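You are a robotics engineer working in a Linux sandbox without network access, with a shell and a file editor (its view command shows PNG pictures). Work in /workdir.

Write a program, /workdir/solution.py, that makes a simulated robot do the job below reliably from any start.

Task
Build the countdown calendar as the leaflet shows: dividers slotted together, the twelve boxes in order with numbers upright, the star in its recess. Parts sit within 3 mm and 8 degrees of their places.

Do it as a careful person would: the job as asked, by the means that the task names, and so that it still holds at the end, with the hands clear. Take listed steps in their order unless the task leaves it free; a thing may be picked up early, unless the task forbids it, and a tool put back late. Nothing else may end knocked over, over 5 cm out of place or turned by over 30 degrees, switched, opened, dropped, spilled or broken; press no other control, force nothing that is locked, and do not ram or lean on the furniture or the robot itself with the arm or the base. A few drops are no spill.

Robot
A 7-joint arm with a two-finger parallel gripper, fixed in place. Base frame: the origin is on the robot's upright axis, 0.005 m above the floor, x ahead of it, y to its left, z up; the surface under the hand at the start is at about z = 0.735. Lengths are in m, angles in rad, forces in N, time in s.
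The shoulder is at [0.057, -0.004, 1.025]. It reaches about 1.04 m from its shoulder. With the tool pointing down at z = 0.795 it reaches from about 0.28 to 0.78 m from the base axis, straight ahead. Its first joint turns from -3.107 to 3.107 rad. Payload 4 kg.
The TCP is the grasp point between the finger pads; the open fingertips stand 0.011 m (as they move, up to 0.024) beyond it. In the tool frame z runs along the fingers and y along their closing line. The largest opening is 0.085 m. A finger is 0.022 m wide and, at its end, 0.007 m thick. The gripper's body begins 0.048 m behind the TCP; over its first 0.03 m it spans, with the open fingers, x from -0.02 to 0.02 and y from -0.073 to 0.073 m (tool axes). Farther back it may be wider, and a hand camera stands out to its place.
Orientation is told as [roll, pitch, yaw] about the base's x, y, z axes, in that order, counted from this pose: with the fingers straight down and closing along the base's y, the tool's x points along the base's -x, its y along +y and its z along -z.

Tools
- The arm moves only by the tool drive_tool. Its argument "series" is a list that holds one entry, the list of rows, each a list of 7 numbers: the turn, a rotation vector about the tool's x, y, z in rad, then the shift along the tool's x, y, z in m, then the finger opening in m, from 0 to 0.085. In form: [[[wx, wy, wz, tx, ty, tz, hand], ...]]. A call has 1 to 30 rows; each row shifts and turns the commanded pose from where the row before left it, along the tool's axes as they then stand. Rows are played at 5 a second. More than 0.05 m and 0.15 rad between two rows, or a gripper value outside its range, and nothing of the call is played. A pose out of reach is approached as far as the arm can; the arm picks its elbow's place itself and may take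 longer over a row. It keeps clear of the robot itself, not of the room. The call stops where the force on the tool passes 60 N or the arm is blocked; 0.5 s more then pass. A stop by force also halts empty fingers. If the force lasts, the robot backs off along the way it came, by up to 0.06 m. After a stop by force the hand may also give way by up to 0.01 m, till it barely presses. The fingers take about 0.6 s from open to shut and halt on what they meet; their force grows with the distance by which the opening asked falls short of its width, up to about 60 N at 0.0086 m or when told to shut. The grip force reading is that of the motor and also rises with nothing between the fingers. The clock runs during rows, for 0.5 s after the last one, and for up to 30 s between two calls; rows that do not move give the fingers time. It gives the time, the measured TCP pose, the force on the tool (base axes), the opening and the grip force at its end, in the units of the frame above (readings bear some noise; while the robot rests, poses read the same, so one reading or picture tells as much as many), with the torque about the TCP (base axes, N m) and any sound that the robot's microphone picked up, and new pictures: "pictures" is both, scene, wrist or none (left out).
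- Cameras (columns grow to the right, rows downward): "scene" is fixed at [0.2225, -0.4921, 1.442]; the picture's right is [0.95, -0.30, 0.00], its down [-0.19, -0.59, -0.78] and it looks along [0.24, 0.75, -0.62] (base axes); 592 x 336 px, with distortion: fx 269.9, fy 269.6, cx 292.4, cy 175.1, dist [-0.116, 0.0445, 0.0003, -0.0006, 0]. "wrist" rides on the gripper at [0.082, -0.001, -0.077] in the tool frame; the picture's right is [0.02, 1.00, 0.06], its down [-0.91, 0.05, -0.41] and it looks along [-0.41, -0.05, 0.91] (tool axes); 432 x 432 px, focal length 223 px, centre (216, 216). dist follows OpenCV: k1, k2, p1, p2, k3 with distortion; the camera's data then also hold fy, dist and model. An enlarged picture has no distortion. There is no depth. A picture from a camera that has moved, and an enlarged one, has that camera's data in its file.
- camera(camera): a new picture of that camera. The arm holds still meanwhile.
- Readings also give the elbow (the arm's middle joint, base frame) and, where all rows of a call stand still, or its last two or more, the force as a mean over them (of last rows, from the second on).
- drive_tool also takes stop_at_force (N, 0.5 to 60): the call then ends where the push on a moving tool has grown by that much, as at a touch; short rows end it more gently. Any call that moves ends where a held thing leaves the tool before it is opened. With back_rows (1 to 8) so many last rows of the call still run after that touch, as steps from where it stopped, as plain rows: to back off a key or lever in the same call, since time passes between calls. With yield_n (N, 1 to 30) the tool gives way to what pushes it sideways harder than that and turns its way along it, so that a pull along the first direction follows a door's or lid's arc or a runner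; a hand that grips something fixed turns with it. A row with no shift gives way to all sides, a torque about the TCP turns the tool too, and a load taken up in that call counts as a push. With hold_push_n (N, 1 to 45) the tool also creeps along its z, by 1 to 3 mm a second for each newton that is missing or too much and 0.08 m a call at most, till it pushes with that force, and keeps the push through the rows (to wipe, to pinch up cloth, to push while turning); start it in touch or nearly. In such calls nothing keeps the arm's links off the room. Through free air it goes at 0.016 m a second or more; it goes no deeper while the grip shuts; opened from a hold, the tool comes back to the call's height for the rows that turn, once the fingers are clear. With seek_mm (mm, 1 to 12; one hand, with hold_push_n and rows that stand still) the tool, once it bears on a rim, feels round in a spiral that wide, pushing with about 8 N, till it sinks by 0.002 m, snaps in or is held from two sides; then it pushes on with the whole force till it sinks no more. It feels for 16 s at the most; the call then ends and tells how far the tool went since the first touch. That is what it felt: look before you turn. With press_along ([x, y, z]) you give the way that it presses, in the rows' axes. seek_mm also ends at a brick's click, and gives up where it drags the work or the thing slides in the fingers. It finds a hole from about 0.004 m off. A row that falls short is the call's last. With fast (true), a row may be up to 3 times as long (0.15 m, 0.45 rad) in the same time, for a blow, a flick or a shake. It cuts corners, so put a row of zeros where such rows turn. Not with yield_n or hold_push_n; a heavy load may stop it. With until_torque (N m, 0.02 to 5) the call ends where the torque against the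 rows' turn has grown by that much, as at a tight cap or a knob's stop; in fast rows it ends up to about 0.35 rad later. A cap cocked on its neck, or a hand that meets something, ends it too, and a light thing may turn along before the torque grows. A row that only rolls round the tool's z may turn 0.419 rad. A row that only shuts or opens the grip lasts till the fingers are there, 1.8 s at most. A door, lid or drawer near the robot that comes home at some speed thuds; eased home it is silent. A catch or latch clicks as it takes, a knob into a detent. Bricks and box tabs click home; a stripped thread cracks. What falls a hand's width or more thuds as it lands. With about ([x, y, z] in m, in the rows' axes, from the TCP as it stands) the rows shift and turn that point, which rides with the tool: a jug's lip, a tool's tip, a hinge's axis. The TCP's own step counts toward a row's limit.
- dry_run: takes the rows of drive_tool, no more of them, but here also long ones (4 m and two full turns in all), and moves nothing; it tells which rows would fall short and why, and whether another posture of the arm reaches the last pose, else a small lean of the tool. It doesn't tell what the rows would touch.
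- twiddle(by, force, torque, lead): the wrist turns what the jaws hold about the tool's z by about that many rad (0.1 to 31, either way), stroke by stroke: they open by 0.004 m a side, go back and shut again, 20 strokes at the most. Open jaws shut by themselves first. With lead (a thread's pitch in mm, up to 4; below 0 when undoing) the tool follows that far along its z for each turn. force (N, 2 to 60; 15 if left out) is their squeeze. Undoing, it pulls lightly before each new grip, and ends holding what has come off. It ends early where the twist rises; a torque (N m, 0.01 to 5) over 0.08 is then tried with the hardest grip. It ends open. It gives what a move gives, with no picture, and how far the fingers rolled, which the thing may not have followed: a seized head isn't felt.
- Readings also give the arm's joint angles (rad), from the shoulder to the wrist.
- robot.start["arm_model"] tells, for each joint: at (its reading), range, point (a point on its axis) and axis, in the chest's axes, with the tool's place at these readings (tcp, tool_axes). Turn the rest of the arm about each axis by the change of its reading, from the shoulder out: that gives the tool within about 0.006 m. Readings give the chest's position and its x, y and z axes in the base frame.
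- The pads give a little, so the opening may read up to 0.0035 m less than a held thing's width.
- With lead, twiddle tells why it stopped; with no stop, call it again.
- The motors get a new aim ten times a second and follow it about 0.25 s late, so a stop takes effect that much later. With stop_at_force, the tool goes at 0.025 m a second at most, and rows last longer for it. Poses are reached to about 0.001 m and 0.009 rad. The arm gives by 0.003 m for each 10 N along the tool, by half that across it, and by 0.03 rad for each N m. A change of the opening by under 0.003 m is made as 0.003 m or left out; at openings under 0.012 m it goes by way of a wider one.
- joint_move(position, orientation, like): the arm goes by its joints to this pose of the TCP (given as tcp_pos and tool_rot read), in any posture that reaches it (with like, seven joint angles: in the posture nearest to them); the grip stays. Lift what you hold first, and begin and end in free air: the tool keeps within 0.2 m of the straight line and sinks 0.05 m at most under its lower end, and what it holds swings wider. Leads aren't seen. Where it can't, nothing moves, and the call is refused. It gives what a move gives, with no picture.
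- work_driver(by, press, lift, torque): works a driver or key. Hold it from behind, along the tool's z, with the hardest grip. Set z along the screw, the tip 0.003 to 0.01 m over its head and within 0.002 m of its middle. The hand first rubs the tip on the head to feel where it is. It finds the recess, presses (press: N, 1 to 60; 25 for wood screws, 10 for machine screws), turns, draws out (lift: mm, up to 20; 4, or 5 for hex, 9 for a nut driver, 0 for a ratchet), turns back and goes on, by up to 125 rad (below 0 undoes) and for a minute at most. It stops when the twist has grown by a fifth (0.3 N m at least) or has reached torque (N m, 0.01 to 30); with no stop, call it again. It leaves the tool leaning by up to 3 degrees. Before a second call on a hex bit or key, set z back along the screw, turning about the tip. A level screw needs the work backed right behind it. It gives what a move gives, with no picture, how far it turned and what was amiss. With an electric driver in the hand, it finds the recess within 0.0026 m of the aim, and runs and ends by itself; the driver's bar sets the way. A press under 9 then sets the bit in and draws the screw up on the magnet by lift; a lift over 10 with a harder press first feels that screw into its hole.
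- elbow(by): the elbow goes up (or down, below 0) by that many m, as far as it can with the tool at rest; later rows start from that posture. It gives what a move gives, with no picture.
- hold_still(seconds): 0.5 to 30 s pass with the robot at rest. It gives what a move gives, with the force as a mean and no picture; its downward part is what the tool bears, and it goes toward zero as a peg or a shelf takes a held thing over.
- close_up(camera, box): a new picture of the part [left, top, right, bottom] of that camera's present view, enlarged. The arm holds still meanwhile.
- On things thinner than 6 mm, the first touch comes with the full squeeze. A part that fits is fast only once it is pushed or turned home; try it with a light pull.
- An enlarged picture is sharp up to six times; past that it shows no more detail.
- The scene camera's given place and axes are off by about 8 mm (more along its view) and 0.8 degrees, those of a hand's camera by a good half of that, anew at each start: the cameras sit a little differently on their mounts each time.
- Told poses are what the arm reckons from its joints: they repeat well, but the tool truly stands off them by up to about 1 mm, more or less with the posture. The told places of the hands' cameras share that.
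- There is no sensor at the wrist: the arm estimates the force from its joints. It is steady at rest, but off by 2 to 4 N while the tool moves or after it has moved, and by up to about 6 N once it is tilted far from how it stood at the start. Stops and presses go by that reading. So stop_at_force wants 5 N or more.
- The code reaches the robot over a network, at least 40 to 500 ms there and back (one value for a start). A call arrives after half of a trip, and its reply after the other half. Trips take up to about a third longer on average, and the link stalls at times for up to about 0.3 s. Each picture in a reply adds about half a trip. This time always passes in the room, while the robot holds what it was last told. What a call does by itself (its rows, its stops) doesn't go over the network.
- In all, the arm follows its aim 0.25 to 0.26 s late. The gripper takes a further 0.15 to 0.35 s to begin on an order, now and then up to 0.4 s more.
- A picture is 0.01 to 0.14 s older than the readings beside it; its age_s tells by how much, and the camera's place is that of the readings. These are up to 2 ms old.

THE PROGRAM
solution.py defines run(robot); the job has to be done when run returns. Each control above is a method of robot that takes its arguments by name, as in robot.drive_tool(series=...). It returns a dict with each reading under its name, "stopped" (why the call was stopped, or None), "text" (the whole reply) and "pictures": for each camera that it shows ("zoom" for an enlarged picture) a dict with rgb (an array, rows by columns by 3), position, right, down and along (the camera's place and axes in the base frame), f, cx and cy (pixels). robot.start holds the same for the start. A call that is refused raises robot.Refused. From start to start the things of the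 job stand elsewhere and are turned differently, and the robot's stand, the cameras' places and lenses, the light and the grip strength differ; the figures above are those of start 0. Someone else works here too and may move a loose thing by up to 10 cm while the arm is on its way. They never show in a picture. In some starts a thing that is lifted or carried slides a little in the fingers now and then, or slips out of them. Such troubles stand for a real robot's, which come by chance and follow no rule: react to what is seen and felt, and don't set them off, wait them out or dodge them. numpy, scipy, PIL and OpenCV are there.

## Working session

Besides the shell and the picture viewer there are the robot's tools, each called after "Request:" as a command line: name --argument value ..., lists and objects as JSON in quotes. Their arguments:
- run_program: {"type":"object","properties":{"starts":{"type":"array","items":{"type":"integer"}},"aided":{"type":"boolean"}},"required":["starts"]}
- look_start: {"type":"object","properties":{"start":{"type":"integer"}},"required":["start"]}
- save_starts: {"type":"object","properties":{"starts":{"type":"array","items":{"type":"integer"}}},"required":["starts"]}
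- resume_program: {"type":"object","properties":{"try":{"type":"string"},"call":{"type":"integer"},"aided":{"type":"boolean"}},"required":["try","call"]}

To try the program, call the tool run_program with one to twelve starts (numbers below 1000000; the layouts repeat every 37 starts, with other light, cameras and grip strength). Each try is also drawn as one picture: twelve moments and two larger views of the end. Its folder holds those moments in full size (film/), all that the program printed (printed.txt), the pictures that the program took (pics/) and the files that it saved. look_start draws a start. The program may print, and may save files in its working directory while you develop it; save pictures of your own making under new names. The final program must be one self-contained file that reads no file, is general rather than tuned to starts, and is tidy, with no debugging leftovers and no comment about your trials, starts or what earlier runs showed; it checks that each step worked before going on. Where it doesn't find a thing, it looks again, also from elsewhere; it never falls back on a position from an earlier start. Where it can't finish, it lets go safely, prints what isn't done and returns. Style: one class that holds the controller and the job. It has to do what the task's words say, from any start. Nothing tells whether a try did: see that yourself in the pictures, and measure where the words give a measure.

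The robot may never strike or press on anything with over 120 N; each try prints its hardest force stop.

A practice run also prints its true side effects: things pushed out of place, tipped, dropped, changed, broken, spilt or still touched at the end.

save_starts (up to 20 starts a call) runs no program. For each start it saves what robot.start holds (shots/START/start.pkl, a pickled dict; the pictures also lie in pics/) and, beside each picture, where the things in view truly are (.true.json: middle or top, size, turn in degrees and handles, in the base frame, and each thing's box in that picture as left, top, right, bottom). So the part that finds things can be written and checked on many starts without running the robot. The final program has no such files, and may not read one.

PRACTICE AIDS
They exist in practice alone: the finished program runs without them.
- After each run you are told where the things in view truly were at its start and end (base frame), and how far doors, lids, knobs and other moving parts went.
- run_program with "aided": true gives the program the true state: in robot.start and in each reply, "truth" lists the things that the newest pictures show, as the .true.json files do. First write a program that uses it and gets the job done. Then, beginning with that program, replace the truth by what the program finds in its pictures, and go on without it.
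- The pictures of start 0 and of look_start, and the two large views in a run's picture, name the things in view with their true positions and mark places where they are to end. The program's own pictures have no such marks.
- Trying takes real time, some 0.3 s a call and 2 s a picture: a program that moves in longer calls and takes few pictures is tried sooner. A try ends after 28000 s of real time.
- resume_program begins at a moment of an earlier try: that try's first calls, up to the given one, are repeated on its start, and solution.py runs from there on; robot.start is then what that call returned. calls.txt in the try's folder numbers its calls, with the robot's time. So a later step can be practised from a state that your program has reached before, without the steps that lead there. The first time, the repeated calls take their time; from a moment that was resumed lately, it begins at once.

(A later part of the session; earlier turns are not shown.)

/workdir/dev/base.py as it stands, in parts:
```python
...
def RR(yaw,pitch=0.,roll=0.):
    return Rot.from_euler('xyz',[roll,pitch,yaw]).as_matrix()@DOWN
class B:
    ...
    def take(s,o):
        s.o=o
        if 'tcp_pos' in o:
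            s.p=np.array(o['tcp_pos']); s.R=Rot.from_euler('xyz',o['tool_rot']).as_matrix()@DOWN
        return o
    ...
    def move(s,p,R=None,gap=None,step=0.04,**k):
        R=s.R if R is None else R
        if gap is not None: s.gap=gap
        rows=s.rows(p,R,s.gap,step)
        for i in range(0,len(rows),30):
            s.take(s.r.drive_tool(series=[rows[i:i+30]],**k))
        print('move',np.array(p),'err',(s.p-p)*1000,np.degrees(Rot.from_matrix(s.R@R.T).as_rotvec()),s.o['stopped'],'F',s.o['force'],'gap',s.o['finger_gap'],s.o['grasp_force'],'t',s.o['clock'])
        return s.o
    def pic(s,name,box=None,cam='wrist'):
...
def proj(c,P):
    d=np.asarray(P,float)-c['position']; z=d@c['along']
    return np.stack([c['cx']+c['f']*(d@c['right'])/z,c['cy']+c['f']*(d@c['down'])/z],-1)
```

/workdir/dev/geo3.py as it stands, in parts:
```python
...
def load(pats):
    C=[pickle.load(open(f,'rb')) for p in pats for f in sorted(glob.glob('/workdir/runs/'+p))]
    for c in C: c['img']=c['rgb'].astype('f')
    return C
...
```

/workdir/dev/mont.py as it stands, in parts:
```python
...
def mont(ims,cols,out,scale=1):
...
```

```bash
cd /workdir
cat dev/base.py > solution.py; cat >> solution.py <<'E'
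def run(robot):
    b=B(robot); rng=np.random.default_rng(0)
    w=robot.start['pictures']['wrist']; A0=np.stack([w['right'],w['down'],w['along']],1); Rc=b.R.T@A0
    aim=[b.p.copy(),b.R.copy()]
    def path(ps,pic=False):
        rs=[]
        for p,R in ps:
            rv=Rot.from_matrix(aim[1].T@R).as_rotvec(); d=p-aim[0]
            n=max(1,int(np.ceil(max(np.linalg.norm(d)/0.045,np.linalg.norm(rv)/0.14)))); 
            for i in range(n):
                rs.append([*map(float,rv/n),*map(float,aim[1].T@d/n),0.02]); aim[1]=aim[1]@Rot.from_rotvec(rv/n).as_matrix()
            aim[0]=p
        b.take(robot.drive_tool(series=[rs],pictures='wrist' if pic else 'none'))
        R=b.R
        if pic: w=b.o['pictures']['wrist']; R=np.stack([w['right'],w['down'],w['along']],1)@Rc.T
        return np.r_[b.p-aim[0],Rot.from_matrix(R@aim[1].T).as_rotvec()]*1000
    P=np.array([0.517,0.182,0.83]); R=RR(-1.4)
    print(path([(P,R)]))
    for i in range(4): print(path([(P,R)]*3).round(2))
    rot=lambda v:Rot.from_rotvec(v).as_matrix()
    for name,d,v in [('up+yaw',[0,0,.004],[0,0,.03]),('up10+yaw',[0,0,.012],[0,0,.03]),('diag',[.004,.004,.004],[0,0,.03]),('diag+all',[-.003,.004,.004],[.015,.015,.025]),('side',[0,.004,.004],[0,0,.03])]:
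        E=[];E2=[]
        for i in range(7):
            p=P+rng.uniform(-1,1,3)*0.0005; Q=rot(rng.uniform(-1,1,3)*0.003)@R
            E.append(path([(p+d,rot(v)@Q),(p+d,rot(v)@Q),(p,Q),(p,Q)],True))
            E2.append(path([(p-[0,0,0.002],Q),(p-[0,0,0.004],Q),(p-[0,0,0.004],Q)],True))
        print(name,'mean',np.mean(E,0).round(2),'std',np.std(E,0).round(2)); print('   down',np.mean(E2,0).round(2),'std',np.std(E2,0).round(2))
    for i in range(12): print(path([(p-[0,0,0.004+0.002*i],Q)]).round(2),b.o['force'])
E
```

```text
(no output)
```

Request:
run_program --starts '[0,7]'

```text
start 0: the program ran to its end; ended at 116 s after 87 calls; force stops 0; side effects: none; picture: runs/007_start0/film.png
truly, at the start (base frame, m): long divider middle [0.517, 0.401, 0.754], turned 96.0 degrees; long divider middle [0.603, 0.419, 0.754], turned 104.0 degrees; short divider middle [0.576, -0.029, 0.754], turned 98.0 degrees; short divider middle [0.612, -0.013, 0.754], turned 98.0 degrees; short divider middle [0.654, -0.006, 0.754], turned 94.0 degrees; green countdown box middle [0.456, 0.314, 0.76], turned -71.0 degrees; white countdown box middle [0.402, 0.18, 0.76], turned -125.0 degrees; gold countdown box middle [0.431, -0.067, 0.76], turned 112.0 degrees; pink countdown box middle [0.358, 0.377, 0.76], turned -42.0 degrees; blue countdown box middle [0.422, 0.031, 0.76], turned 29.0 degrees; red countdown box middle [0.545, -0.044, 0.76], turned -83.0 degrees; teal countdown box middle [0.313, 0.398, 0.758], turned 37.0 degrees; cream countdown box middle [0.48, -0.214, 0.754], turned -13.0 degrees; yellow countdown box middle [0.53, 0.047, 0.76], turned 33.0 degrees; purple countdown box middle [0.451, 0.501, 0.76], turned 16.0 degrees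; silver countdown box middle [0.449, 0.373, 0.76], turned 138.0 degrees
truly, at the end (base frame, m): long divider middle [0.517, 0.401, 0.754], turned 96.0 degrees; short divider middle [0.576, -0.029, 0.754], turned 98.0 degrees; short divider middle [0.612, -0.013, 0.754], turned 98.0 degrees; short divider middle [0.654, -0.006, 0.754], turned 94.0 degrees; green countdown box middle [0.456, 0.314, 0.76], turned -71.0 degrees; white countdown box middle [0.402, 0.18, 0.76], turned -125.0 degrees; gold countdown box middle [0.431, -0.067, 0.76], turned 112.0 degrees; pink countdown box middle [0.358, 0.377, 0.76], turned -42.0 degrees; blue countdown box middle [0.422, 0.031, 0.76], turned 29.0 degrees; red countdown box middle [0.545, -0.044, 0.76], turned -83.0 degrees; teal countdown box middle [0.313, 0.398, 0.758], turned 37.0 degrees; cream countdown box middle [0.48, -0.214, 0.754], turned -13.0 degrees; yellow countdown box middle [0.53, 0.047, 0.76], turned 33.0 degrees; purple countdown box middle [0.451, 0.501, 0.76], turned 16.0 degrees; silver countdown box middle [0.449, 0.373, 0.76], turned 138.0 degrees; brown countdown box middle [0.716, -0.052, 0.758], turned 17.0 degrees
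[-0.2     0.2    -0.3    -4.9272 -0.8498  0.    ]
[-0.2  -0.1   0.   -2.61 -2.48  2.  ]
[-0.2  -0.1   0.   -2.61 -2.48  2.  ]
[-0.2  -0.1   0.   -2.61 -2.48  2.  ]
[-0.2  -0.1   0.   -2.61 -2.48  2.  ]
up+yaw mean [-0.08 -0.22 -0.26 -0.5  -0.66  1.55] std [0.3  0.24 0.26 2.05 1.06 2.02]
   down [-0.13 -0.23 -0.13 -0.72 -0.68  1.46] std [0.31 0.25 0.16 2.13 1.02 2.04]
up10+yaw mean [-0.24 -0.07 -0.22 -1.97 -3.64  1.16] std [0.25 0.2  0.22 1.95 1.19 1.85]
   down [-0.12 -0.18 -0.25 -1.93 -3.34  1.47] std [0.14 0.38 0.28 1.72 1.11 1.75]
diag mean [-0.05 -0.24 -0.11  0.62 -1.7   0.47] std [0.23 0.33 0.36 2.14 0.92 1.92]
   down [-0.01 -0.22 -0.2   0.33 -1.51  0.89] std [0.16 0.23 0.33 2.13 0.96 1.93]
diag+all mean [-0.07 -0.    0.01  1.15 -1.79  0.76] std [0.21 0.4  0.25 2.   2.69 2.43]
   down [ 0.08 -0.23 -0.06  0.83 -1.66  0.83] std [0.21 0.31 0.24 1.99 2.54 2.33]
side mean [-0.1   0.05  0.07 -1.25 -1.98  1.63] std [0.18 0.19 0.17 1.2  2.15 1.23]
   down [-0.1   0.03  0.03 -1.52 -1.77  1.9 ] std [0.27 0.18 0.27 1.2  2.04 1.22]
[ 0.52  0.3  -0.06 -2.36 -0.86  3.54] [-0.4, -0.4, 2.8]
[ 0.32 -0.   -0.06 -2.36 -0.86  3.54] [0.4, 0.2, 2.7]
[-0.18 -0.2   0.14 -2.36 -0.86  3.54] [0.0, -1.2, 0.7]
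[-0.08  0.4  -0.36 -0.39 -0.51  3.54] [-0.1, -0.9, 0.2]
[-0.28  0.2  -0.26 -0.39 -0.51  3.54] [-0.6, -0.3, 0.1]
[-0.48  0.3  -0.26 -0.39 -0.51  3.54] [-0.4, 0.6, 0.9]
[-0.48  0.1  -0.26 -2.36 -0.86  3.54] [-0.2, -0.6, 1.7]
[-0.68  0.2  -0.36 -2.36 -0.86  3.54] [0.0, -1.6, 1.0]
[-0.48 -0.1  -0.16 -2.36 -0.86  3.54] [0.1, -2.3, 1.5]
[-0.58  0.2  -0.36 -2.36 -0.86  3.54] [-0.3, -2.1, 0.6]
[-0.48  0.4  -0.46 -0.39 -0.51  3.54] [-1.5, -2.2, 1.7]
[-0.08  0.2   0.24 -0.39 -0.51  3.54] [-1.9, -1.7, 1.9]

start 7: the program ran to its end; ended at 145 s after 87 calls; force stops 0; side effects: none; picture: runs/007_start7/film.png
truly, at the start (base frame, m): long divider middle [0.463, 0.489, 0.758], turned 120.0 degrees; long divider middle [0.493, 0.505, 0.758], turned 125.0 degrees; short divider middle [0.672, 0.082, 0.758], turned 120.0 degrees; short divider middle [0.711, 0.104, 0.758], turned 120.0 degrees; short divider middle [0.749, 0.127, 0.758], turned 121.0 degrees; green countdown box middle [0.543, -0.009, 0.764], turned -28.0 degrees; white countdown box middle [0.525, 0.101, 0.764], turned -92.0 degrees; gold countdown box middle [0.416, 0.434, 0.764], turned 65.0 degrees; pink countdown box middle [0.374, 0.271, 0.764], turned 127.0 degrees; blue countdown box middle [0.302, 0.501, 0.764], turned -146.0 degrees; red countdown box middle [0.567, -0.082, 0.764], turned 119.0 degrees; teal countdown box middle [0.264, 0.415, 0.764], turned 150.0 degrees; cream countdown box middle [0.689, -0.054, 0.764], turned -136.0 degrees; yellow countdown box middle [0.54, 0.53, 0.764], turned -60.0 degrees; purple countdown box middle [0.465, 0.097, 0.764], turned 30.0 degrees; silver countdown box middle [0.607, 0.042, 0.764], turned 15.0 degrees
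truly, at the end (base frame, m): long divider middle [0.463, 0.489, 0.758], turned 120.0 degrees; long divider middle [0.493, 0.505, 0.758], turned 125.0 degrees; short divider middle [0.672, 0.082, 0.758], turned 120.0 degrees; short divider middle [0.711, 0.104, 0.758], turned 120.0 degrees; short divider middle [0.749, 0.127, 0.758], turned 121.0 degrees; green countdown box middle [0.543, -0.009, 0.764], turned -28.0 degrees; white countdown box middle [0.525, 0.101, 0.764], turned -92.0 degrees; gold countdown box middle [0.416, 0.434, 0.764], turned 65.0 degrees; pink countdown box middle [0.374, 0.271, 0.764], turned 127.0 degrees; blue countdown box middle [0.302, 0.501, 0.764], turned -146.0 degrees; red countdown box middle [0.567, -0.082, 0.764], turned 119.0 degrees; teal countdown box middle [0.264, 0.415, 0.764], turned 150.0 degrees; cream countdown box middle [0.689, -0.054, 0.764], turned -136.0 degrees; yellow countdown box middle [0.54, 0.53, 0.764], turned -60.0 degrees; purple countdown box middle [0.465, 0.097, 0.764], turned 30.0 degrees; silver countdown box middle [0.607, 0.042, 0.764], turned 15.0 degrees
[ 0.6     0.1    -0.9    -2.3084  1.6344 -3.002 ]
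[ 0.3   0.2  -0.8   1.97  0.34 -1.  ]
[ 0.3   0.2  -0.7   1.97  0.34 -1.  ]
[ 0.3   0.2  -0.7   1.97  0.34 -1.  ]
[ 0.3   0.2  -0.7   1.97  0.34 -1.  ]
up+yaw mean [ 0.09  0.13 -0.3  -0.36 -0.29  1.14] std [0.15 0.21 0.28 2.79 0.79 1.89]
   down [ 0.22  0.1  -0.49 -0.5   0.    1.03] std [0.15 0.23 0.27 2.85 0.77 1.7 ]
up10+yaw mean [-0.04 -0.04 -0.15 -1.54 -2.29  0.15] std [0.28 0.4  0.26 2.29 2.16 1.6 ]
   down [-0.07  0.05 -0.36 -1.55 -1.9   0.26] std [0.13 0.29 0.21 2.26 2.15 1.59]
diag mean [ 0.07 -0.18 -0.17  0.59 -0.63  1.11] std [0.23 0.25 0.25 1.87 0.96 1.84]
   down [ 0.07 -0.04 -0.41  0.37  0.05  1.33] std [0.25 0.17 0.29 1.95 0.9  1.83]
diag+all mean [ 0.16  0.11  0.11  0.07 -0.17  1.08] std [0.36 0.36 0.21 2.68 2.62 2.39]
   down [ 0.24 -0.1  -0.16 -0.13  0.36  0.96] std [0.21 0.14 0.21 2.69 2.41 2.4 ]
side mean [ 0.14  0.08 -0.21  0.56  1.04  0.45] std [0.19 0.12 0.13 1.96 1.09 2.26]
   down [ 0.17 -0.14 -0.27  0.28  1.41  0.63] std [0.21 0.14 0.21 1.87 0.89 2.01]
[ 0.02 -0.1  -0.26  0.25  1.63  0.53] [0.5, -0.4, 1.0]
[ 0.02 -0.4  -0.46  0.43  0.64 -1.47] [1.3, -0.8, 1.4]
[ 0.02 -0.5  -0.46  0.43  0.64 -1.47] [0.8, 0.4, 0.3]
[ 0.32 -0.4  -0.46  0.43  0.64 -1.47] [1.2, 0.3, 0.1]
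[ 0.32 -0.3  -0.16  0.43  0.64 -1.47] [0.8, -0.9, 1.1]
[ 0.12 -0.1  -0.46  0.43  0.64 -1.47] [0.8, 0.0, 0.1]
[ 0.22 -0.1  -0.36  0.43  0.64 -1.47] [0.0, -0.3, 0.4]
[ 0.12 -0.3  -0.46  0.42  0.64  0.53] [-0.2, -1.4, 0.5]
[ 0.02 -0.1  -0.36  0.42  0.64  0.53] [0.7, -0.3, 0.9]
[ 0.12 -0.2  -0.36  0.42  0.64  0.53] [1.1, -1.3, 1.0]
[ 0.12 -0.3  -0.36  0.42  0.64  0.53] [1.6, 0.3, 1.6]
[ 0.12 -0.2  -0.26  0.42  0.64  0.53] [-0.2, -0.9, 1.0]
```

```bash
cd /workdir; cat runs/007*/printed.txt runs/008*/printed.txt; ls -la --time-style=full-iso runs/007*/printed.txt runs/008*/printed.txt
```

```text
[-0.2     0.2    -0.3    -4.9272 -0.8498  0.    ]
[-0.2  -0.1   0.   -2.61 -2.48  2.  ]
[-0.2  -0.1   0.   -2.61 -2.48  2.  ]
[-0.2  -0.1   0.   -2.61 -2.48  2.  ]
[-0.2  -0.1   0.   -2.61 -2.48  2.  ]
up+yaw mean [-0.08 -0.22 -0.26 -0.5  -0.66  1.55] std [0.3  0.24 0.26 2.05 1.06 2.02]
   down [-0.13 -0.23 -0.13 -0.72 -0.68  1.46] std [0.31 0.25 0.16 2.13 1.02 2.04]
up10+yaw mean [-0.24 -0.07 -0.22 -1.97 -3.64  1.16] std [0.25 0.2  0.22 1.95 1.19 1.85]
   down [-0.12 -0.18 -0.25 -1.93 -3.34  1.47] std [0.14 0.38 0.28 1.72 1.11 1.75]
diag mean [-0.05 -0.24 -0.11  0.62 -1.7   0.47] std [0.23 0.33 0.36 2.14 0.92 1.92]
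   down [-0.01 -0.22 -0.2   0.33 -1.51  0.89] std [0.16 0.23 0.33 2.13 0.96 1.93]
diag+all mean [-0.07 -0.    0.01  1.15 -1.79  0.76] std [0.21 0.4  0.25 2.   2.69 2.43]
   down [ 0.08 -0.23 -0.06  0.83 -1.66  0.83] std [0.21 0.31 0.24 1.99 2.54 2.33]
side mean [-0.1   0.05  0.07 -1.25 -1.98  1.63] std [0.18 0.19 0.17 1.2  2.15 1.23]
   down [-0.1   0.03  0.03 -1.52 -1.77  1.9 ] std [0.27 0.18 0.27 1.2  2.04 1.22]
[ 0.52  0.3  -0.06 -2.36 -0.86  3.54] [-0.4, -0.4, 2.8]
[ 0.32 -0.   -0.06 -2.36 -0.86  3.54] [0.4, 0.2, 2.7]
[-0.18 -0.2   0.14 -2.36 -0.86  3.54] [0.0, -1.2, 0.7]
[-0.08  0.4  -0.36 -0.39 -0.51  3.54] [-0.1, -0.9, 0.2]
[-0.28  0.2  -0.26 -0.39 -0.51  3.54] [-0.6, -0.3, 0.1]
[-0.48  0.3  -0.26 -0.39 -0.51  3.54] [-0.4, 0.6, 0.9]
[-0.48  0.1  -0.26 -2.36 -0.86  3.54] [-0.2, -0.6, 1.7]
[-0.68  0.2  -0.36 -2.36 -0.86  3.54] [0.0, -1.6, 1.0]
[-0.48 -0.1  -0.16 -2.36 -0.86  3.54] [0.1, -2.3, 1.5]
[-0.58  0.2  -0.36 -2.36 -0.86  3.54] [-0.3, -2.1, 0.6]
[-0.48  0.4  -0.46 -0.39 -0.51  3.54] [-1.5, -2.2, 1.7]
[-0.08  0.2   0.24 -0.39 -0.51  3.54] [-1.9, -1.7, 1.9]
[ 0.6     0.1    -0.9    -2.3084  1.6344 -3.002 ]
[ 0.3   0.2  -0.8   1.97  0.34 -1.  ]
[ 0.3   0.2  -0.7   1.97  0.34 -1.  ]
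[ 0.3   0.2  -0.7   1.97  0.34 -1.  ]
[ 0.3   0.2  -0.7   1.97  0.34 -1.  ]
up+yaw mean [ 0.09  0.13 -0.3  -0.36 -0.29  1.14] std [0.15 0.21 0.28 2.79 0.79 1.89]
   down [ 0.22  0.1  -0.49 -0.5   0.    1.03] std [0.15 0.23 0.27 2.85 0.77 1.7 ]
up10+yaw mean [-0.04 -0.04 -0.15 -1.54 -2.29  0.15] std [0.28 0.4  0.26 2.29 2.16 1.6 ]
   down [-0.07  0.05 -0.36 -1.55 -1.9   0.26] std [0.13 0.29 0.21 2.26 2.15 1.59]
diag mean [ 0.07 -0.18 -0.17  0.59 -0.63  1.11] std [0.23 0.25 0.25 1.87 0.96 1.84]
   down [ 0.07 -0.04 -0.41  0.37  0.05  1.33] std [0.25 0.17 0.29 1.95 0.9  1.83]
diag+all mean [ 0.16  0.11  0.11  0.07 -0.17  1.08] std [0.36 0.36 0.21 2.68 2.62 2.39]
   down [ 0.24 -0.1  -0.16 -0.13  0.36  0.96] std [0.21 0.14 0.21 2.69 2.41 2.4 ]
side mean [ 0.14  0.08 -0.21  0.56  1.04  0.45] std [0.19 0.12 0.13 1.96 1.09 2.26]
   down [ 0.17 -0.14 -0.27  0.28  1.41  0.63] std [0.21 0.14 0.21 1.87 0.89 2.01]
[ 0.02 -0.1  -0.26  0.25  1.63  0.53] [0.5, -0.4, 1.0]
[ 0.02 -0.4  -0.46  0.43  0.64 -1.47] [1.3, -0.8, 1.4]
[ 0.02 -0.5  -0.46  0.43  0.64 -1.47] [0.8, 0.4, 0.3]
[ 0.32 -0.4  -0.46  0.43  0.64 -1.47] [1.2, 0.3, 0.1]
[ 0.32 -0.3  -0.16  0.43  0.64 -1.47] [0.8, -0.9, 1.1]
[ 0.12 -0.1  -0.46  0.43  0.64 -1.47] [0.8, 0.0, 0.1]
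[ 0.22 -0.1  -0.36  0.43  0.64 -1.47] [0.0, -0.3, 0.4]
[ 0.12 -0.3  -0.46  0.42  0.64  0.53] [-0.2, -1.4, 0.5]
[ 0.02 -0.1  -0.36  0.42  0.64  0.53] [0.7, -0.3, 0.9]
[ 0.12 -0.2  -0.36  0.42  0.64  0.53] [1.1, -1.3, 1.0]
[ 0.12 -0.3  -0.36  0.42  0.64  0.53] [1.6, 0.3, 1.6]
[ 0.12 -0.2  -0.26  0.42  0.64  0.53] [-0.2, -0.9, 1.0]
-rw-r--r-- 1 agent agent 1708 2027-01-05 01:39:11.173595144 +0000 runs/007_start0/printed.txt
-rw-r--r-- 1 agent agent 1700 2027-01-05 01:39:28.109639226 +0000 runs/007_start7/printed.txtcat: 'runs/008*/printed.txt': No such file or directory
ls: cannot access 'runs/008*/printed.txt': No such file or directory
```

```bash
cd /workdir; python3 - <<'E'
s=open('solution.py').read()
s=s[:s.index("    P=np.array([0.517,0.182,0.83])")]
s+='''    P=np.array([0.517,0.182,0.83]); R=RR(-0.9)
    path([(P,R)]*4)
    rot=lambda v:Rot.from_rotvec(v).as_matrix()
    out={}
    def rec(name,c): out.setdefault(name,[]).append(np.r_[c*1000,R.T@(b.p-P)*1000,Rot.from_matrix(R.T@b.R).as_rotvec()*1000,b.o['joint angles']])
    sweep=np.r_[np.arange(0,20),np.arange(20,-1,-1)]
    for k in sweep:
        p=P+R[:,1]*k*0.00015; path([(p,R),(p,R)]); rec('y',k*0.00015)
    for k in sweep:
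        p=P+R[:,1]*k*0.00015; d=R@[.004,.004,-.004]; path([(p+d,R),(p+d,R),(p,R),(p,R)]); rec('yw',k*0.00015)
    for k in sweep:
        Q=R@rot([0,0,k*0.0012]); path([(P,Q),(P,Q)]); rec('rz',k*0.0012)
    for k in sweep:
        Q=R@rot([0,0,k*0.0012]); W=Q@rot([0,0,0.04]); path([(P,W),(P,W),(P,Q),(P,Q)]); rec('rzw',k*0.0012)
    pickle.dump(out,open('out.pkl','wb'))
'''
open('solution.py','w').write(s)
E
cat > dev/plot.py <<'E'
import cv2,numpy as np
def plot(xs,ys,w=560,h=380,title=''):
    im=np.full((h,w,3),255,np.uint8); X=np.concatenate([np.ravel(x) for x in xs]); Y=np.concatenate([np.ravel(y) for y in ys])
    f=lambda x,y:np.stack([45+(np.asarray(x)-X.min())/(np.ptp(X)+1e-9)*(w-60),h-25-(np.asarray(y)-Y.min())/(np.ptp(Y)+1e-9)*(h-45)],-1).astype(np.int32)
    for v in np.linspace(Y.min(),Y.max(),6): p=f(X.min(),v); cv2.line(im,tuple(p),(w,p[1]),(220,220,220)); cv2.putText(im,'%.2f'%v,(0,p[1]),0,0.4,(0,0,0))
    for v in np.linspace(X.min(),X.max(),7): p=f(v,Y.min()); cv2.line(im,tuple(p),(p[0],0),(220,220,220)); cv2.putText(im,'%.2f'%v,(p[0]-15,h-5),0,0.4,(0,0,0))
    for x,y,c in zip(xs,ys,[(0,0,255),(0,160,0),(255,0,0),(0,0,0),(255,0,255),(0,160,200)]): cv2.polylines(im,[f(x,y)],False,c,1,cv2.LINE_AA)
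    cv2.putText(im,title,(60,15),0,0.5,(0,0,0)); return im
E
```

```text
(no output)
```

Request:
run_program --starts '[0]'

```text
start 0: the program ran to its end; ended at 206 s after 165 calls; force stops 0; side effects: none; picture: runs/008_start0/film.png
truly, at the start (base frame, m): long divider middle [0.517, 0.401, 0.754], turned 96.0 degrees; long divider middle [0.603, 0.419, 0.754], turned 104.0 degrees; short divider middle [0.576, -0.029, 0.754], turned 98.0 degrees; short divider middle [0.612, -0.013, 0.754], turned 98.0 degrees; short divider middle [0.654, -0.006, 0.754], turned 94.0 degrees; green countdown box middle [0.456, 0.314, 0.76], turned -71.0 degrees; white countdown box middle [0.402, 0.18, 0.76], turned -125.0 degrees; gold countdown box middle [0.431, -0.067, 0.76], turned 112.0 degrees; pink countdown box middle [0.358, 0.377, 0.76], turned -42.0 degrees; blue countdown box middle [0.422, 0.031, 0.76], turned 29.0 degrees; red countdown box middle [0.545, -0.044, 0.76], turned -83.0 degrees; teal countdown box middle [0.313, 0.398, 0.758], turned 37.0 degrees; cream countdown box middle [0.48, -0.214, 0.754], turned -13.0 degrees; yellow countdown box middle [0.53, 0.047, 0.76], turned 33.0 degrees; purple countdown box middle [0.451, 0.501, 0.76], turned 16.0 degrees; silver countdown box middle [0.449, 0.373, 0.76], turned 138.0 degrees
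truly, at the end (base frame, m): long divider middle [0.517, 0.401, 0.754], turned 96.0 degrees; short divider middle [0.576, -0.029, 0.754], turned 98.0 degrees; short divider middle [0.612, -0.013, 0.754], turned 98.0 degrees; short divider middle [0.654, -0.006, 0.754], turned 94.0 degrees; green countdown box middle [0.456, 0.314, 0.76], turned -71.0 degrees; white countdown box middle [0.402, 0.18, 0.76], turned -125.0 degrees; gold countdown box middle [0.431, -0.067, 0.76], turned 112.0 degrees; pink countdown box middle [0.358, 0.377, 0.76], turned -42.0 degrees; blue countdown box middle [0.422, 0.031, 0.76], turned 29.0 degrees; red countdown box middle [0.545, -0.044, 0.76], turned -83.0 degrees; teal countdown box middle [0.313, 0.398, 0.758], turned 37.0 degrees; cream countdown box middle [0.48, -0.214, 0.754], turned -13.0 degrees; yellow countdown box middle [0.53, 0.047, 0.76], turned 33.0 degrees; purple countdown box middle [0.451, 0.501, 0.76], turned 16.0 degrees; silver countdown box middle [0.449, 0.373, 0.76], turned 138.0 degrees; brown countdown box middle [0.716, -0.052, 0.758], turned 17.0 degrees
```

```bash
cd /workdir/dev; python3 -c "
from plot import *; from mont import mont; import pickle,glob
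o=pickle.load(open(glob.glob('../runs/008*/out.pkl')[0],'rb')); ims=[]
for k,v in o.items():
    v=np.array(v); j=1 if k[0]=='y' else 4
    ims.append(plot([v[:,0]]*3,v[:,j:j+3].T,title=k))
mont(ims,2,'../view/m.png')"
```

```text
(no output)
```

View /workdir/view/m.png

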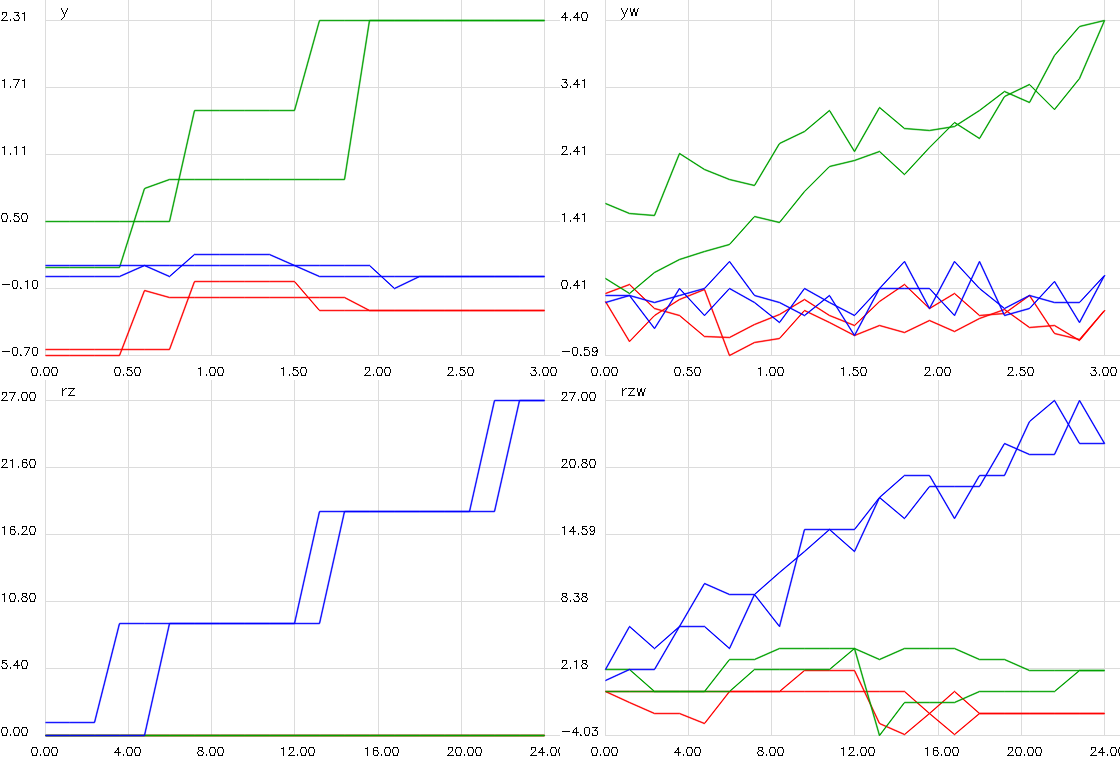

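```bash
cd /workdir
cat > dev/stats2.py <<'E'
import json,numpy as np,cv2,sys
sys.path.insert(0,'dev'); from mont import mont
def rect(t):
    a=np.radians(t['yaw']); R=np.array([[np.cos(a),-np.sin(a)],[np.sin(a),np.cos(a)]]); h=np.array(t['size'][:2])/2
    V=(np.array([[-1,-1],[1,-1],[1,1],[-1,1]])*h)@R.T+t['centre'][:2]
    return V,np.vstack([np.linspace(V[i],V[(i+1)%4],100) for i in range(4)]),R
ims=[]
for i in range(37):
    T=json.load(open(f'shots/{i}/pics/000_scene.true.json'))['things']; out=[]
    im=np.full((300,300,3),255,np.uint8); c=np.mean([t['centre'][:2] for t in T],0); f=lambda P:((np.asarray(P)-c)[...,::-1]*-330+150).astype(np.int32)
    cv2.circle(im,tuple(f([0,0])),int(.78*330),(0,0,255)); cv2.putText(im,str(i),(5,15),0,.5,0)
    bb=1
    for t in T:
        V,P,R=rect(t); cv2.polylines(im,[f(V)],True,(0,0,0) if not t['tilt'] else (255,0,255),1,cv2.LINE_AA)
        O=(np.vstack([rect(o)[1] for o in T if o is not t])-t['centre'][:2])@R
        if 'div' in t['name']:
            m=np.abs(O[:,0])<0.013
            out.append('r%.2f g%3d z%.3f'%(np.hypot(*t['centre'][:2]),min(99,np.abs(O[m,1]).min()*1000) if m.any() else 99,t['foot_top_z'][0]))
        else: bb=min(bb,np.hypot(*O.T).min())
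    print(i,out,'boxgap %d'%(bb*1000)); ims.append(im)
mont(ims[:24],6,'view/m.png')
E
python3 dev/stats2.py
```

```text
0 ['r0.65 g 52 z0.740', 'r0.73 g 85 z0.740', 'r0.58 g 13 z0.740', 'r0.61 g 36 z0.740', 'r0.65 g 40 z0.740'] boxgap 25
1 ['r0.68 g 34 z0.746', 'r0.71 g 32 z0.746', 'r0.62 g 40 z0.746', 'r0.66 g 40 z0.746', 'r0.71 g 55 z0.746'] boxgap 42
2 ['r0.66 g 88 z0.752', 'r0.75 g 86 z0.752', 'r0.67 g 30 z0.752', 'r0.70 g 31 z0.752', 'r0.73 g 32 z0.752'] boxgap 36
3 ['r0.73 g 52 z0.749', 'r0.78 g 52 z0.749', 'r0.69 g 42 z0.749', 'r0.73 g 42 z0.749', 'r0.78 g 42 z0.749'] boxgap 36
4 ['r0.72 g 46 z0.739', 'r0.77 g 47 z0.739', 'r0.71 g 42 z0.739', 'r0.76 g 41 z0.739', 'r0.80 g 41 z0.739'] boxgap 49
5 ['r0.61 g 51 z0.740', 'r0.66 g 50 z0.740', 'r0.59 g 57 z0.740', 'r0.65 g 21 z0.740', 'r0.67 g 21 z0.740'] boxgap 36
6 ['r0.71 g 35 z0.743', 'r0.76 g 37 z0.743', 'r0.63 g 27 z0.743', 'r0.66 g 27 z0.743', 'r0.72 g 58 z0.743'] boxgap 38
7 ['r0.67 g 31 z0.743', 'r0.71 g 31 z0.743', 'r0.68 g 43 z0.743', 'r0.72 g 42 z0.743', 'r0.76 g 42 z0.743'] boxgap 35
8 ['r0.63 g 49 z0.739', 'r0.69 g 45 z0.739', 'r0.61 g 29 z0.739', 'r0.64 g 28 z0.739', 'r0.67 g 30 z0.739'] boxgap 37
9 ['r0.69 g 35 z0.745', 'r0.75 g 53 z0.745', 'r0.69 g 30 z0.745', 'r0.73 g 28 z0.745', 'r0.76 g 27 z0.745'] boxgap 39
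10 ['r0.69 g 28 z0.751', 'r0.72 g 28 z0.751', 'r0.59 g 41 z0.751', 'r0.63 g 39 z0.751', 'r0.67 g 38 z0.751'] boxgap 36
11 ['r0.61 g 25 z0.753', 'r0.64 g 34 z0.753', 'r0.57 g 17 z0.753', 'r0.61 g 42 z0.753', 'r0.66 g 42 z0.753'] boxgap 32
12 ['r0.75 g 24 z0.753', 'r0.78 g 24 z0.753', 'r0.71 g 40 z0.753', 'r0.75 g 27 z0.753', 'r0.78 g 26 z0.753'] boxgap 35
13 ['r0.76 g 24 z0.749', 'r0.79 g 24 z0.749', 'r0.66 g 26 z0.749', 'r0.69 g 26 z0.749', 'r0.74 g 22 z0.749'] boxgap 44
14 ['r0.70 g 49 z0.747', 'r0.75 g 49 z0.747', 'r0.65 g 38 z0.747', 'r0.69 g 38 z0.747', 'r0.73 g 37 z0.747'] boxgap 34
15 ['r0.61 g 23 z0.743', 'r0.65 g 31 z0.743', 'r0.58 g 19 z0.743', 'r0.62 g 42 z0.743', 'r0.66 g 42 z0.743'] boxgap 34
16 ['r0.68 g 42 z0.741', 'r0.73 g 52 z0.741', 'r0.63 g 43 z0.741', 'r0.67 g 42 z0.741', 'r0.71 g 42 z0.741'] boxgap 35
17 ['r0.73 g 32 z0.737', 'r0.77 g 33 z0.737', 'r0.63 g 29 z0.737', 'r0.67 g 38 z0.737', 'r0.74 g 70 z0.737'] boxgap 35
18 ['r0.61 g 25 z0.754', 'r0.66 g 51 z0.754', 'r0.64 g 23 z0.754', 'r0.67 g 23 z0.754', 'r0.70 g 23 z0.754'] boxgap 35
19 ['r0.72 g 63 z0.753', 'r0.78 g 62 z0.753', 'r0.72 g 27 z0.753', 'r0.75 g 27 z0.753', 'r0.79 g 40 z0.753'] boxgap 41
20 ['r0.68 g 50 z0.748', 'r0.73 g 50 z0.748', 'r0.71 g 41 z0.748', 'r0.75 g 23 z0.748', 'r0.78 g 23 z0.748'] boxgap 30
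21 ['r0.75 g 53 z0.749', 'r0.81 g 53 z0.749', 'r0.76 g 55 z0.749', 'r0.82 g 17 z0.749', 'r0.84 g 18 z0.749'] boxgap 40
22 ['r0.71 g 50 z0.736', 'r0.75 g 50 z0.736', 'r0.62 g 30 z0.736', 'r0.65 g 30 z0.736', 'r0.71 g 53 z0.736'] boxgap 25
23 ['r0.65 g 16 z0.754', 'r0.69 g 52 z0.754', 'r0.57 g 27 z0.754', 'r0.61 g 28 z0.754', 'r0.65 g 42 z0.754'] boxgap 36
24 ['r0.64 g 65 z0.749', 'r0.70 g 64 z0.749', 'r0.55 g 20 z0.749', 'r0.58 g 21 z0.749', 'r0.63 g 48 z0.749'] boxgap 34
25 ['r0.70 g 34 z0.740', 'r0.75 g 50 z0.740', 'r0.60 g 27 z0.740', 'r0.63 g 27 z0.740', 'r0.68 g 54 z0.740'] boxgap 28
26 ['r0.66 g 36 z0.755', 'r0.72 g 38 z0.755', 'r0.60 g 43 z0.755', 'r0.66 g 28 z0.755', 'r0.69 g 28 z0.755'] boxgap 42
27 ['r0.70 g 37 z0.752', 'r0.74 g 37 z0.752', 'r0.60 g 50 z0.752', 'r0.65 g 50 z0.752', 'r0.71 g 61 z0.752'] boxgap 30
28 ['r0.67 g 31 z0.748', 'r0.70 g 31 z0.748', 'r0.58 g 39 z0.748', 'r0.62 g 43 z0.748', 'r0.68 g 56 z0.748'] boxgap 34
29 ['r0.68 g 50 z0.755', 'r0.73 g 50 z0.755', 'r0.69 g 28 z0.755', 'r0.71 g 29 z0.755', 'r0.77 g 52 z0.755'] boxgap 33
30 ['r0.66 g 31 z0.745', 'r0.69 g 31 z0.745', 'r0.58 g 46 z0.745', 'r0.63 g 34 z0.745', 'r0.66 g 34 z0.745'] boxgap 33
31 ['r0.66 g 32 z0.736', 'r0.69 g 32 z0.736', 'r0.60 g 21 z0.736', 'r0.62 g 21 z0.736', 'r0.69 g 70 z0.736'] boxgap 32
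32 ['r0.72 g 16 z0.737', 'r0.79 g 65 z0.737', 'r0.72 g 29 z0.737', 'r0.75 g 29 z0.737', 'r0.79 g 37 z0.737'] boxgap 22
33 ['r0.70 g 20 z0.745', 'r0.73 g 32 z0.745', 'r0.66 g 46 z0.745', 'r0.71 g 21 z0.745', 'r0.74 g 21 z0.745'] boxgap 33
34 ['r0.60 g 34 z0.744', 'r0.63 g 27 z0.744', 'r0.60 g 31 z0.744', 'r0.63 g 36 z0.744', 'r0.67 g 49 z0.744'] boxgap 36
35 ['r0.67 g 50 z0.736', 'r0.72 g 50 z0.736', 'r0.64 g 27 z0.736', 'r0.71 g 40 z0.736', 'r0.75 g 40 z0.736'] boxgap 36
36 ['r0.65 g 66 z0.742', 'r0.71 g 66 z0.742', 'r0.58 g 36 z0.742', 'r0.63 g 40 z0.742', 'r0.67 g 40 z0.742'] boxgap 40
```

View /workdir/view/m.png

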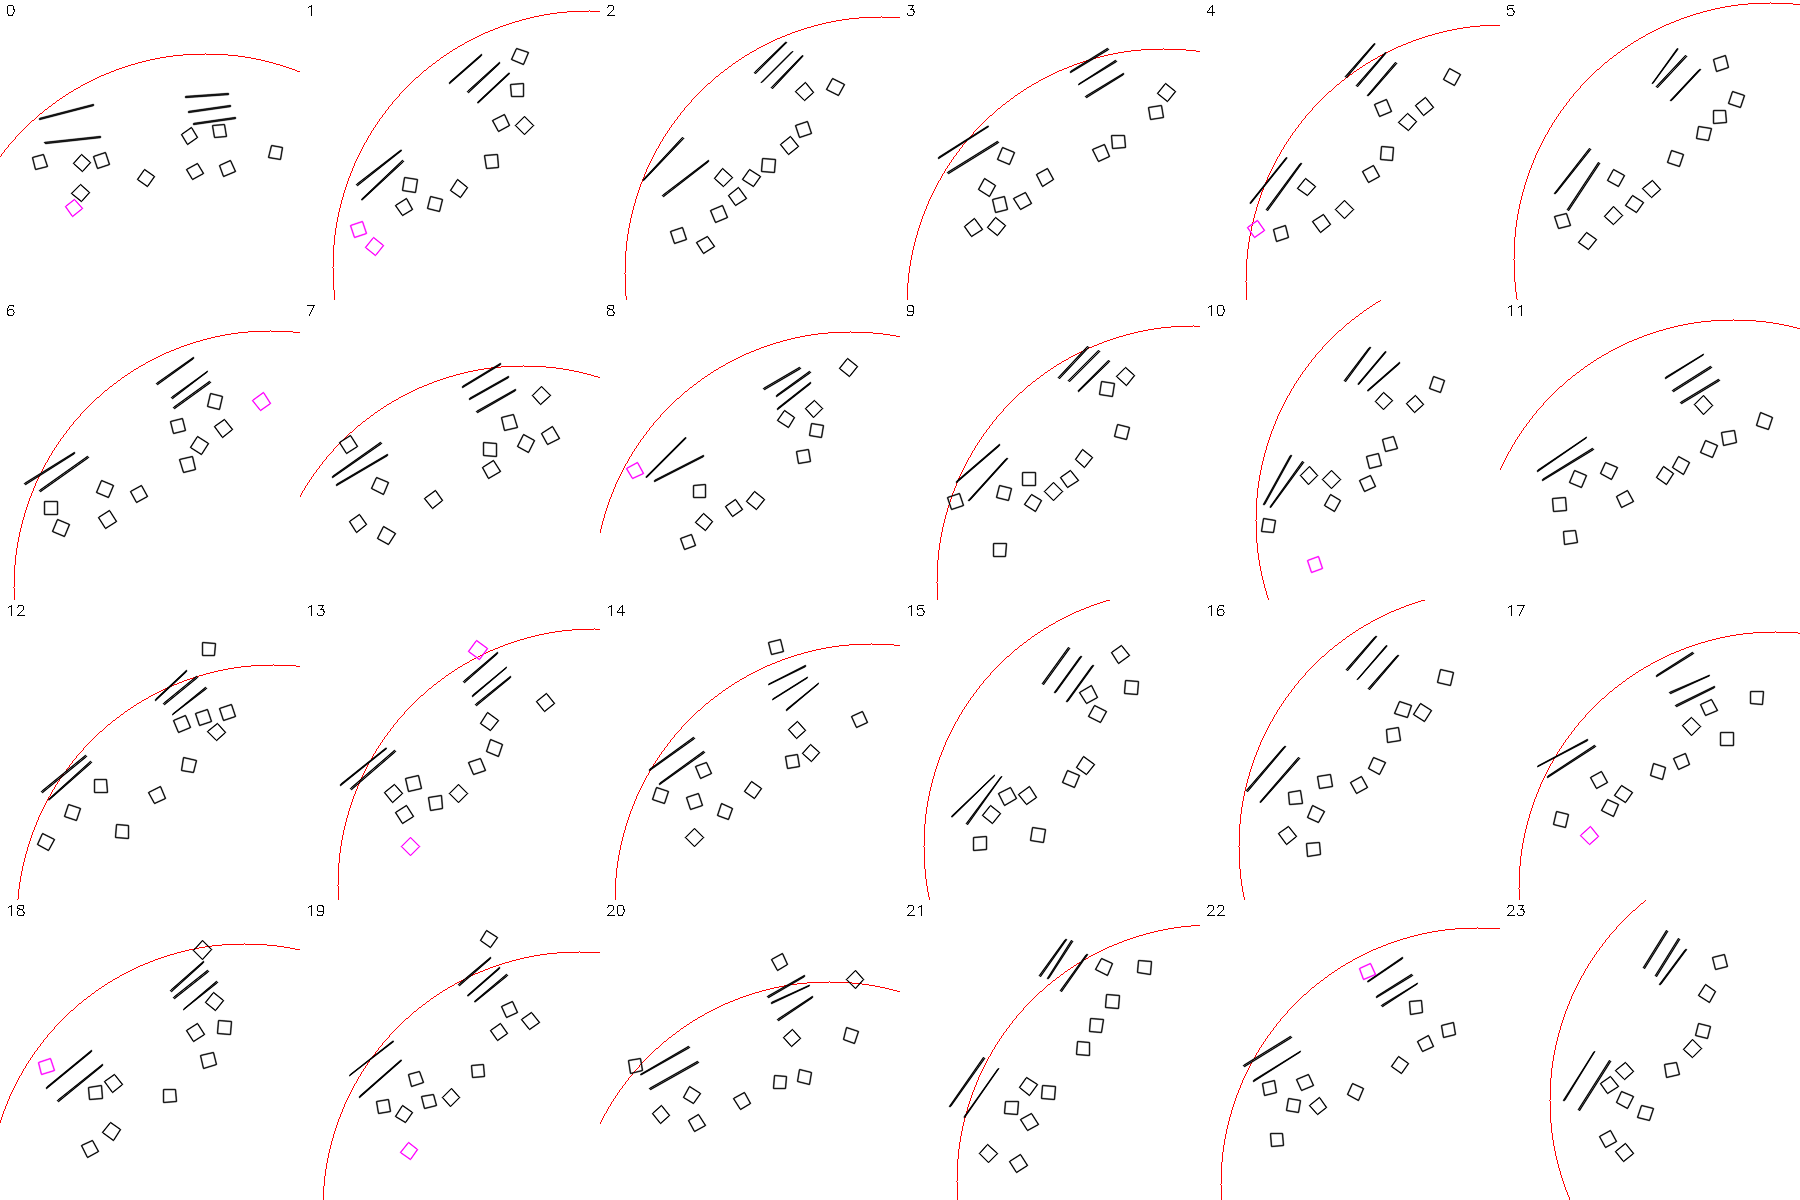

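```bash
cd /workdir
cat dev/base.py > solution.py; cat >> solution.py <<'E'
def run(robot):
    b=B(robot); sc=robot.start['pictures']['scene']
    P=np.array([0.5,-0.12,0.95]); d=P-sc['position']; az=np.arctan2(d[1],d[0])
    k=0
    for yaw,gap in ((az-np.pi,0.085),(az-np.pi,0.03),(az-np.pi,0.0),(az-np.pi/2,0.0)):
        R=Rot.from_rotvec(np.array([-np.sin(az),np.cos(az),0])*0.6).as_matrix()@RR(yaw)
        b.move(P,R,gap); b.take(robot.hold_still(seconds=1))
        u=proj(sc,P-R[:,2]*0.04).round(); b.pic(f'hand{k}',[u[0]-70,u[1]-40,u[0]+70,u[1]+40],cam='scene'); k+=1
    for k,gap in enumerate((0.,0.02,0.037,0.085)):
        b.move([0.45,-0.35,0.8],RR(-1.4),gap); b.take(robot.hold_still(seconds=1)); b.pic(f'fing{k}')
E
python3 - <<'E'
import pickle,cv2,numpy as np,json,sys
sys.path.insert(0,'dev'); from mont import mont
from base import proj
ims=[]
for i in range(37):
    s=pickle.load(open(f'shots/{i}/start.pkl','rb')); ims.append(s['pictures']['wrist']['rgb'][::-1,::-1,::-1][:200,:330])
mont(ims[9:],4,'view/m.png')
E
```

```text
(no output)
```

Request:
run_program --starts '[0]'

```text
start 0: the program ran to its end; ended at 31 s after 24 calls; force stops 0; side effects: none; picture: runs/009_start0/film.png
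truly, at the start (base frame, m): long divider middle [0.517, 0.401, 0.754], turned 96.0 degrees; long divider middle [0.603, 0.419, 0.754], turned 104.0 degrees; short divider middle [0.576, -0.029, 0.754], turned 98.0 degrees; short divider middle [0.612, -0.013, 0.754], turned 98.0 degrees; short divider middle [0.654, -0.006, 0.754], turned 94.0 degrees; green countdown box middle [0.456, 0.314, 0.76], turned -71.0 degrees; white countdown box middle [0.402, 0.18, 0.76], turned -125.0 degrees; gold countdown box middle [0.431, -0.067, 0.76], turned 112.0 degrees; pink countdown box middle [0.358, 0.377, 0.76], turned -42.0 degrees; blue countdown box middle [0.422, 0.031, 0.76], turned 29.0 degrees; red countdown box middle [0.545, -0.044, 0.76], turned -83.0 degrees; teal countdown box middle [0.313, 0.398, 0.758], turned 37.0 degrees; cream countdown box middle [0.48, -0.214, 0.754], turned -13.0 degrees; yellow countdown box middle [0.53, 0.047, 0.76], turned 33.0 degrees; purple countdown box middle [0.451, 0.501, 0.76], turned 16.0 degrees; silver countdown box middle [0.449, 0.373, 0.76], turned 138.0 degrees
truly, at the end (base frame, m): long divider middle [0.517, 0.401, 0.754], turned 96.0 degrees; long divider middle [0.603, 0.419, 0.754], turned 104.0 degrees; short divider middle [0.576, -0.029, 0.754], turned 98.0 degrees; short divider middle [0.612, -0.013, 0.754], turned 98.0 degrees; short divider middle [0.654, -0.006, 0.754], turned 94.0 degrees; green countdown box middle [0.456, 0.314, 0.76], turned -71.0 degrees; white countdown box middle [0.402, 0.18, 0.76], turned -125.0 degrees; gold countdown box middle [0.431, -0.067, 0.76], turned 112.0 degrees; blue countdown box middle [0.422, 0.031, 0.76], turned 29.0 degrees; red countdown box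 middle [0.545, -0.044, 0.76], turned -83.0 degrees; cream countdown box middle [0.48, -0.214, 0.754], turned -13.0 degrees; yellow countdown box middle [0.53, 0.047, 0.76], turned 33.0 degrees; purple countdown box middle [0.451, 0.501, 0.76], turned 16.0 degrees; brown countdown box middle [0.716, -0.052, 0.758], turned 17.0 degrees; dauber middle [0.516, -0.544, 0.759], turned 101.0 degrees; tea towel middle [0.793, -0.302, 0.752], its own corners [[0.926, -0.264, 0.736], [0.777, -0.251, 0.736], [0.708, -0.356, 0.736], [0.867, -0.444, 0.736]], 28% lying open
move [ 0.5  -0.12  0.95] err [ 0.5  0.5 -0.2] [-0.1592 -0.1171 -0.0663] None F [-0.6, 0.4, 2.3] gap 0.0853 0.0 t 4.0
move [ 0.5  -0.12  0.95] err [-0.1 -0.4 -0.4] [-0.035   0.1443 -0.3179] None F [-1.4, 0.7, 3.6] gap 0.0296 0.1 t 7.2
move [ 0.5  -0.12  0.95] err [-0.1 -0.4  0.6] [-0.0356  0.1442  0.1405] None F [-0.8, -0.3, 1.7] gap 0.0 47.4 t 10.4
move [ 0.5  -0.12  0.95] err [ 0.   0.  -0.3] [ 0.1738 -0.3428  0.3321] None F [-1.1, 1.1, -0.7] gap 0.0 48.3 t 15.3
move [ 0.45 -0.35  0.8 ] err [-2.4 -0.6  0.3] [ 0.0458  0.4146 -0.2861] None F [-0.1, 1.2, -1.0] gap 0.0 47.9 t 19.3
move [ 0.45 -0.35  0.8 ] err [0.5 0.6 0. ] [-0.0936 -0.1323 -0.1145] None F [-0.6, 0.7, -1.1] gap 0.02 0.1 t 22.7
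move [ 0.45 -0.35  0.8 ] err [ 0.1 -0.5 -0.1] [-0.0936 -0.1323 -0.1145] None F [-0.4, 1.1, -1.1] gap 0.0368 0.1 t 25.9
move [ 0.45 -0.35  0.8 ] err [-0.9  0.2 -0.1] [0.0635 0.3019 0.2868] None F [-0.4, -0.7, 1.6] gap 0.0853 0.1 t 29.1
```

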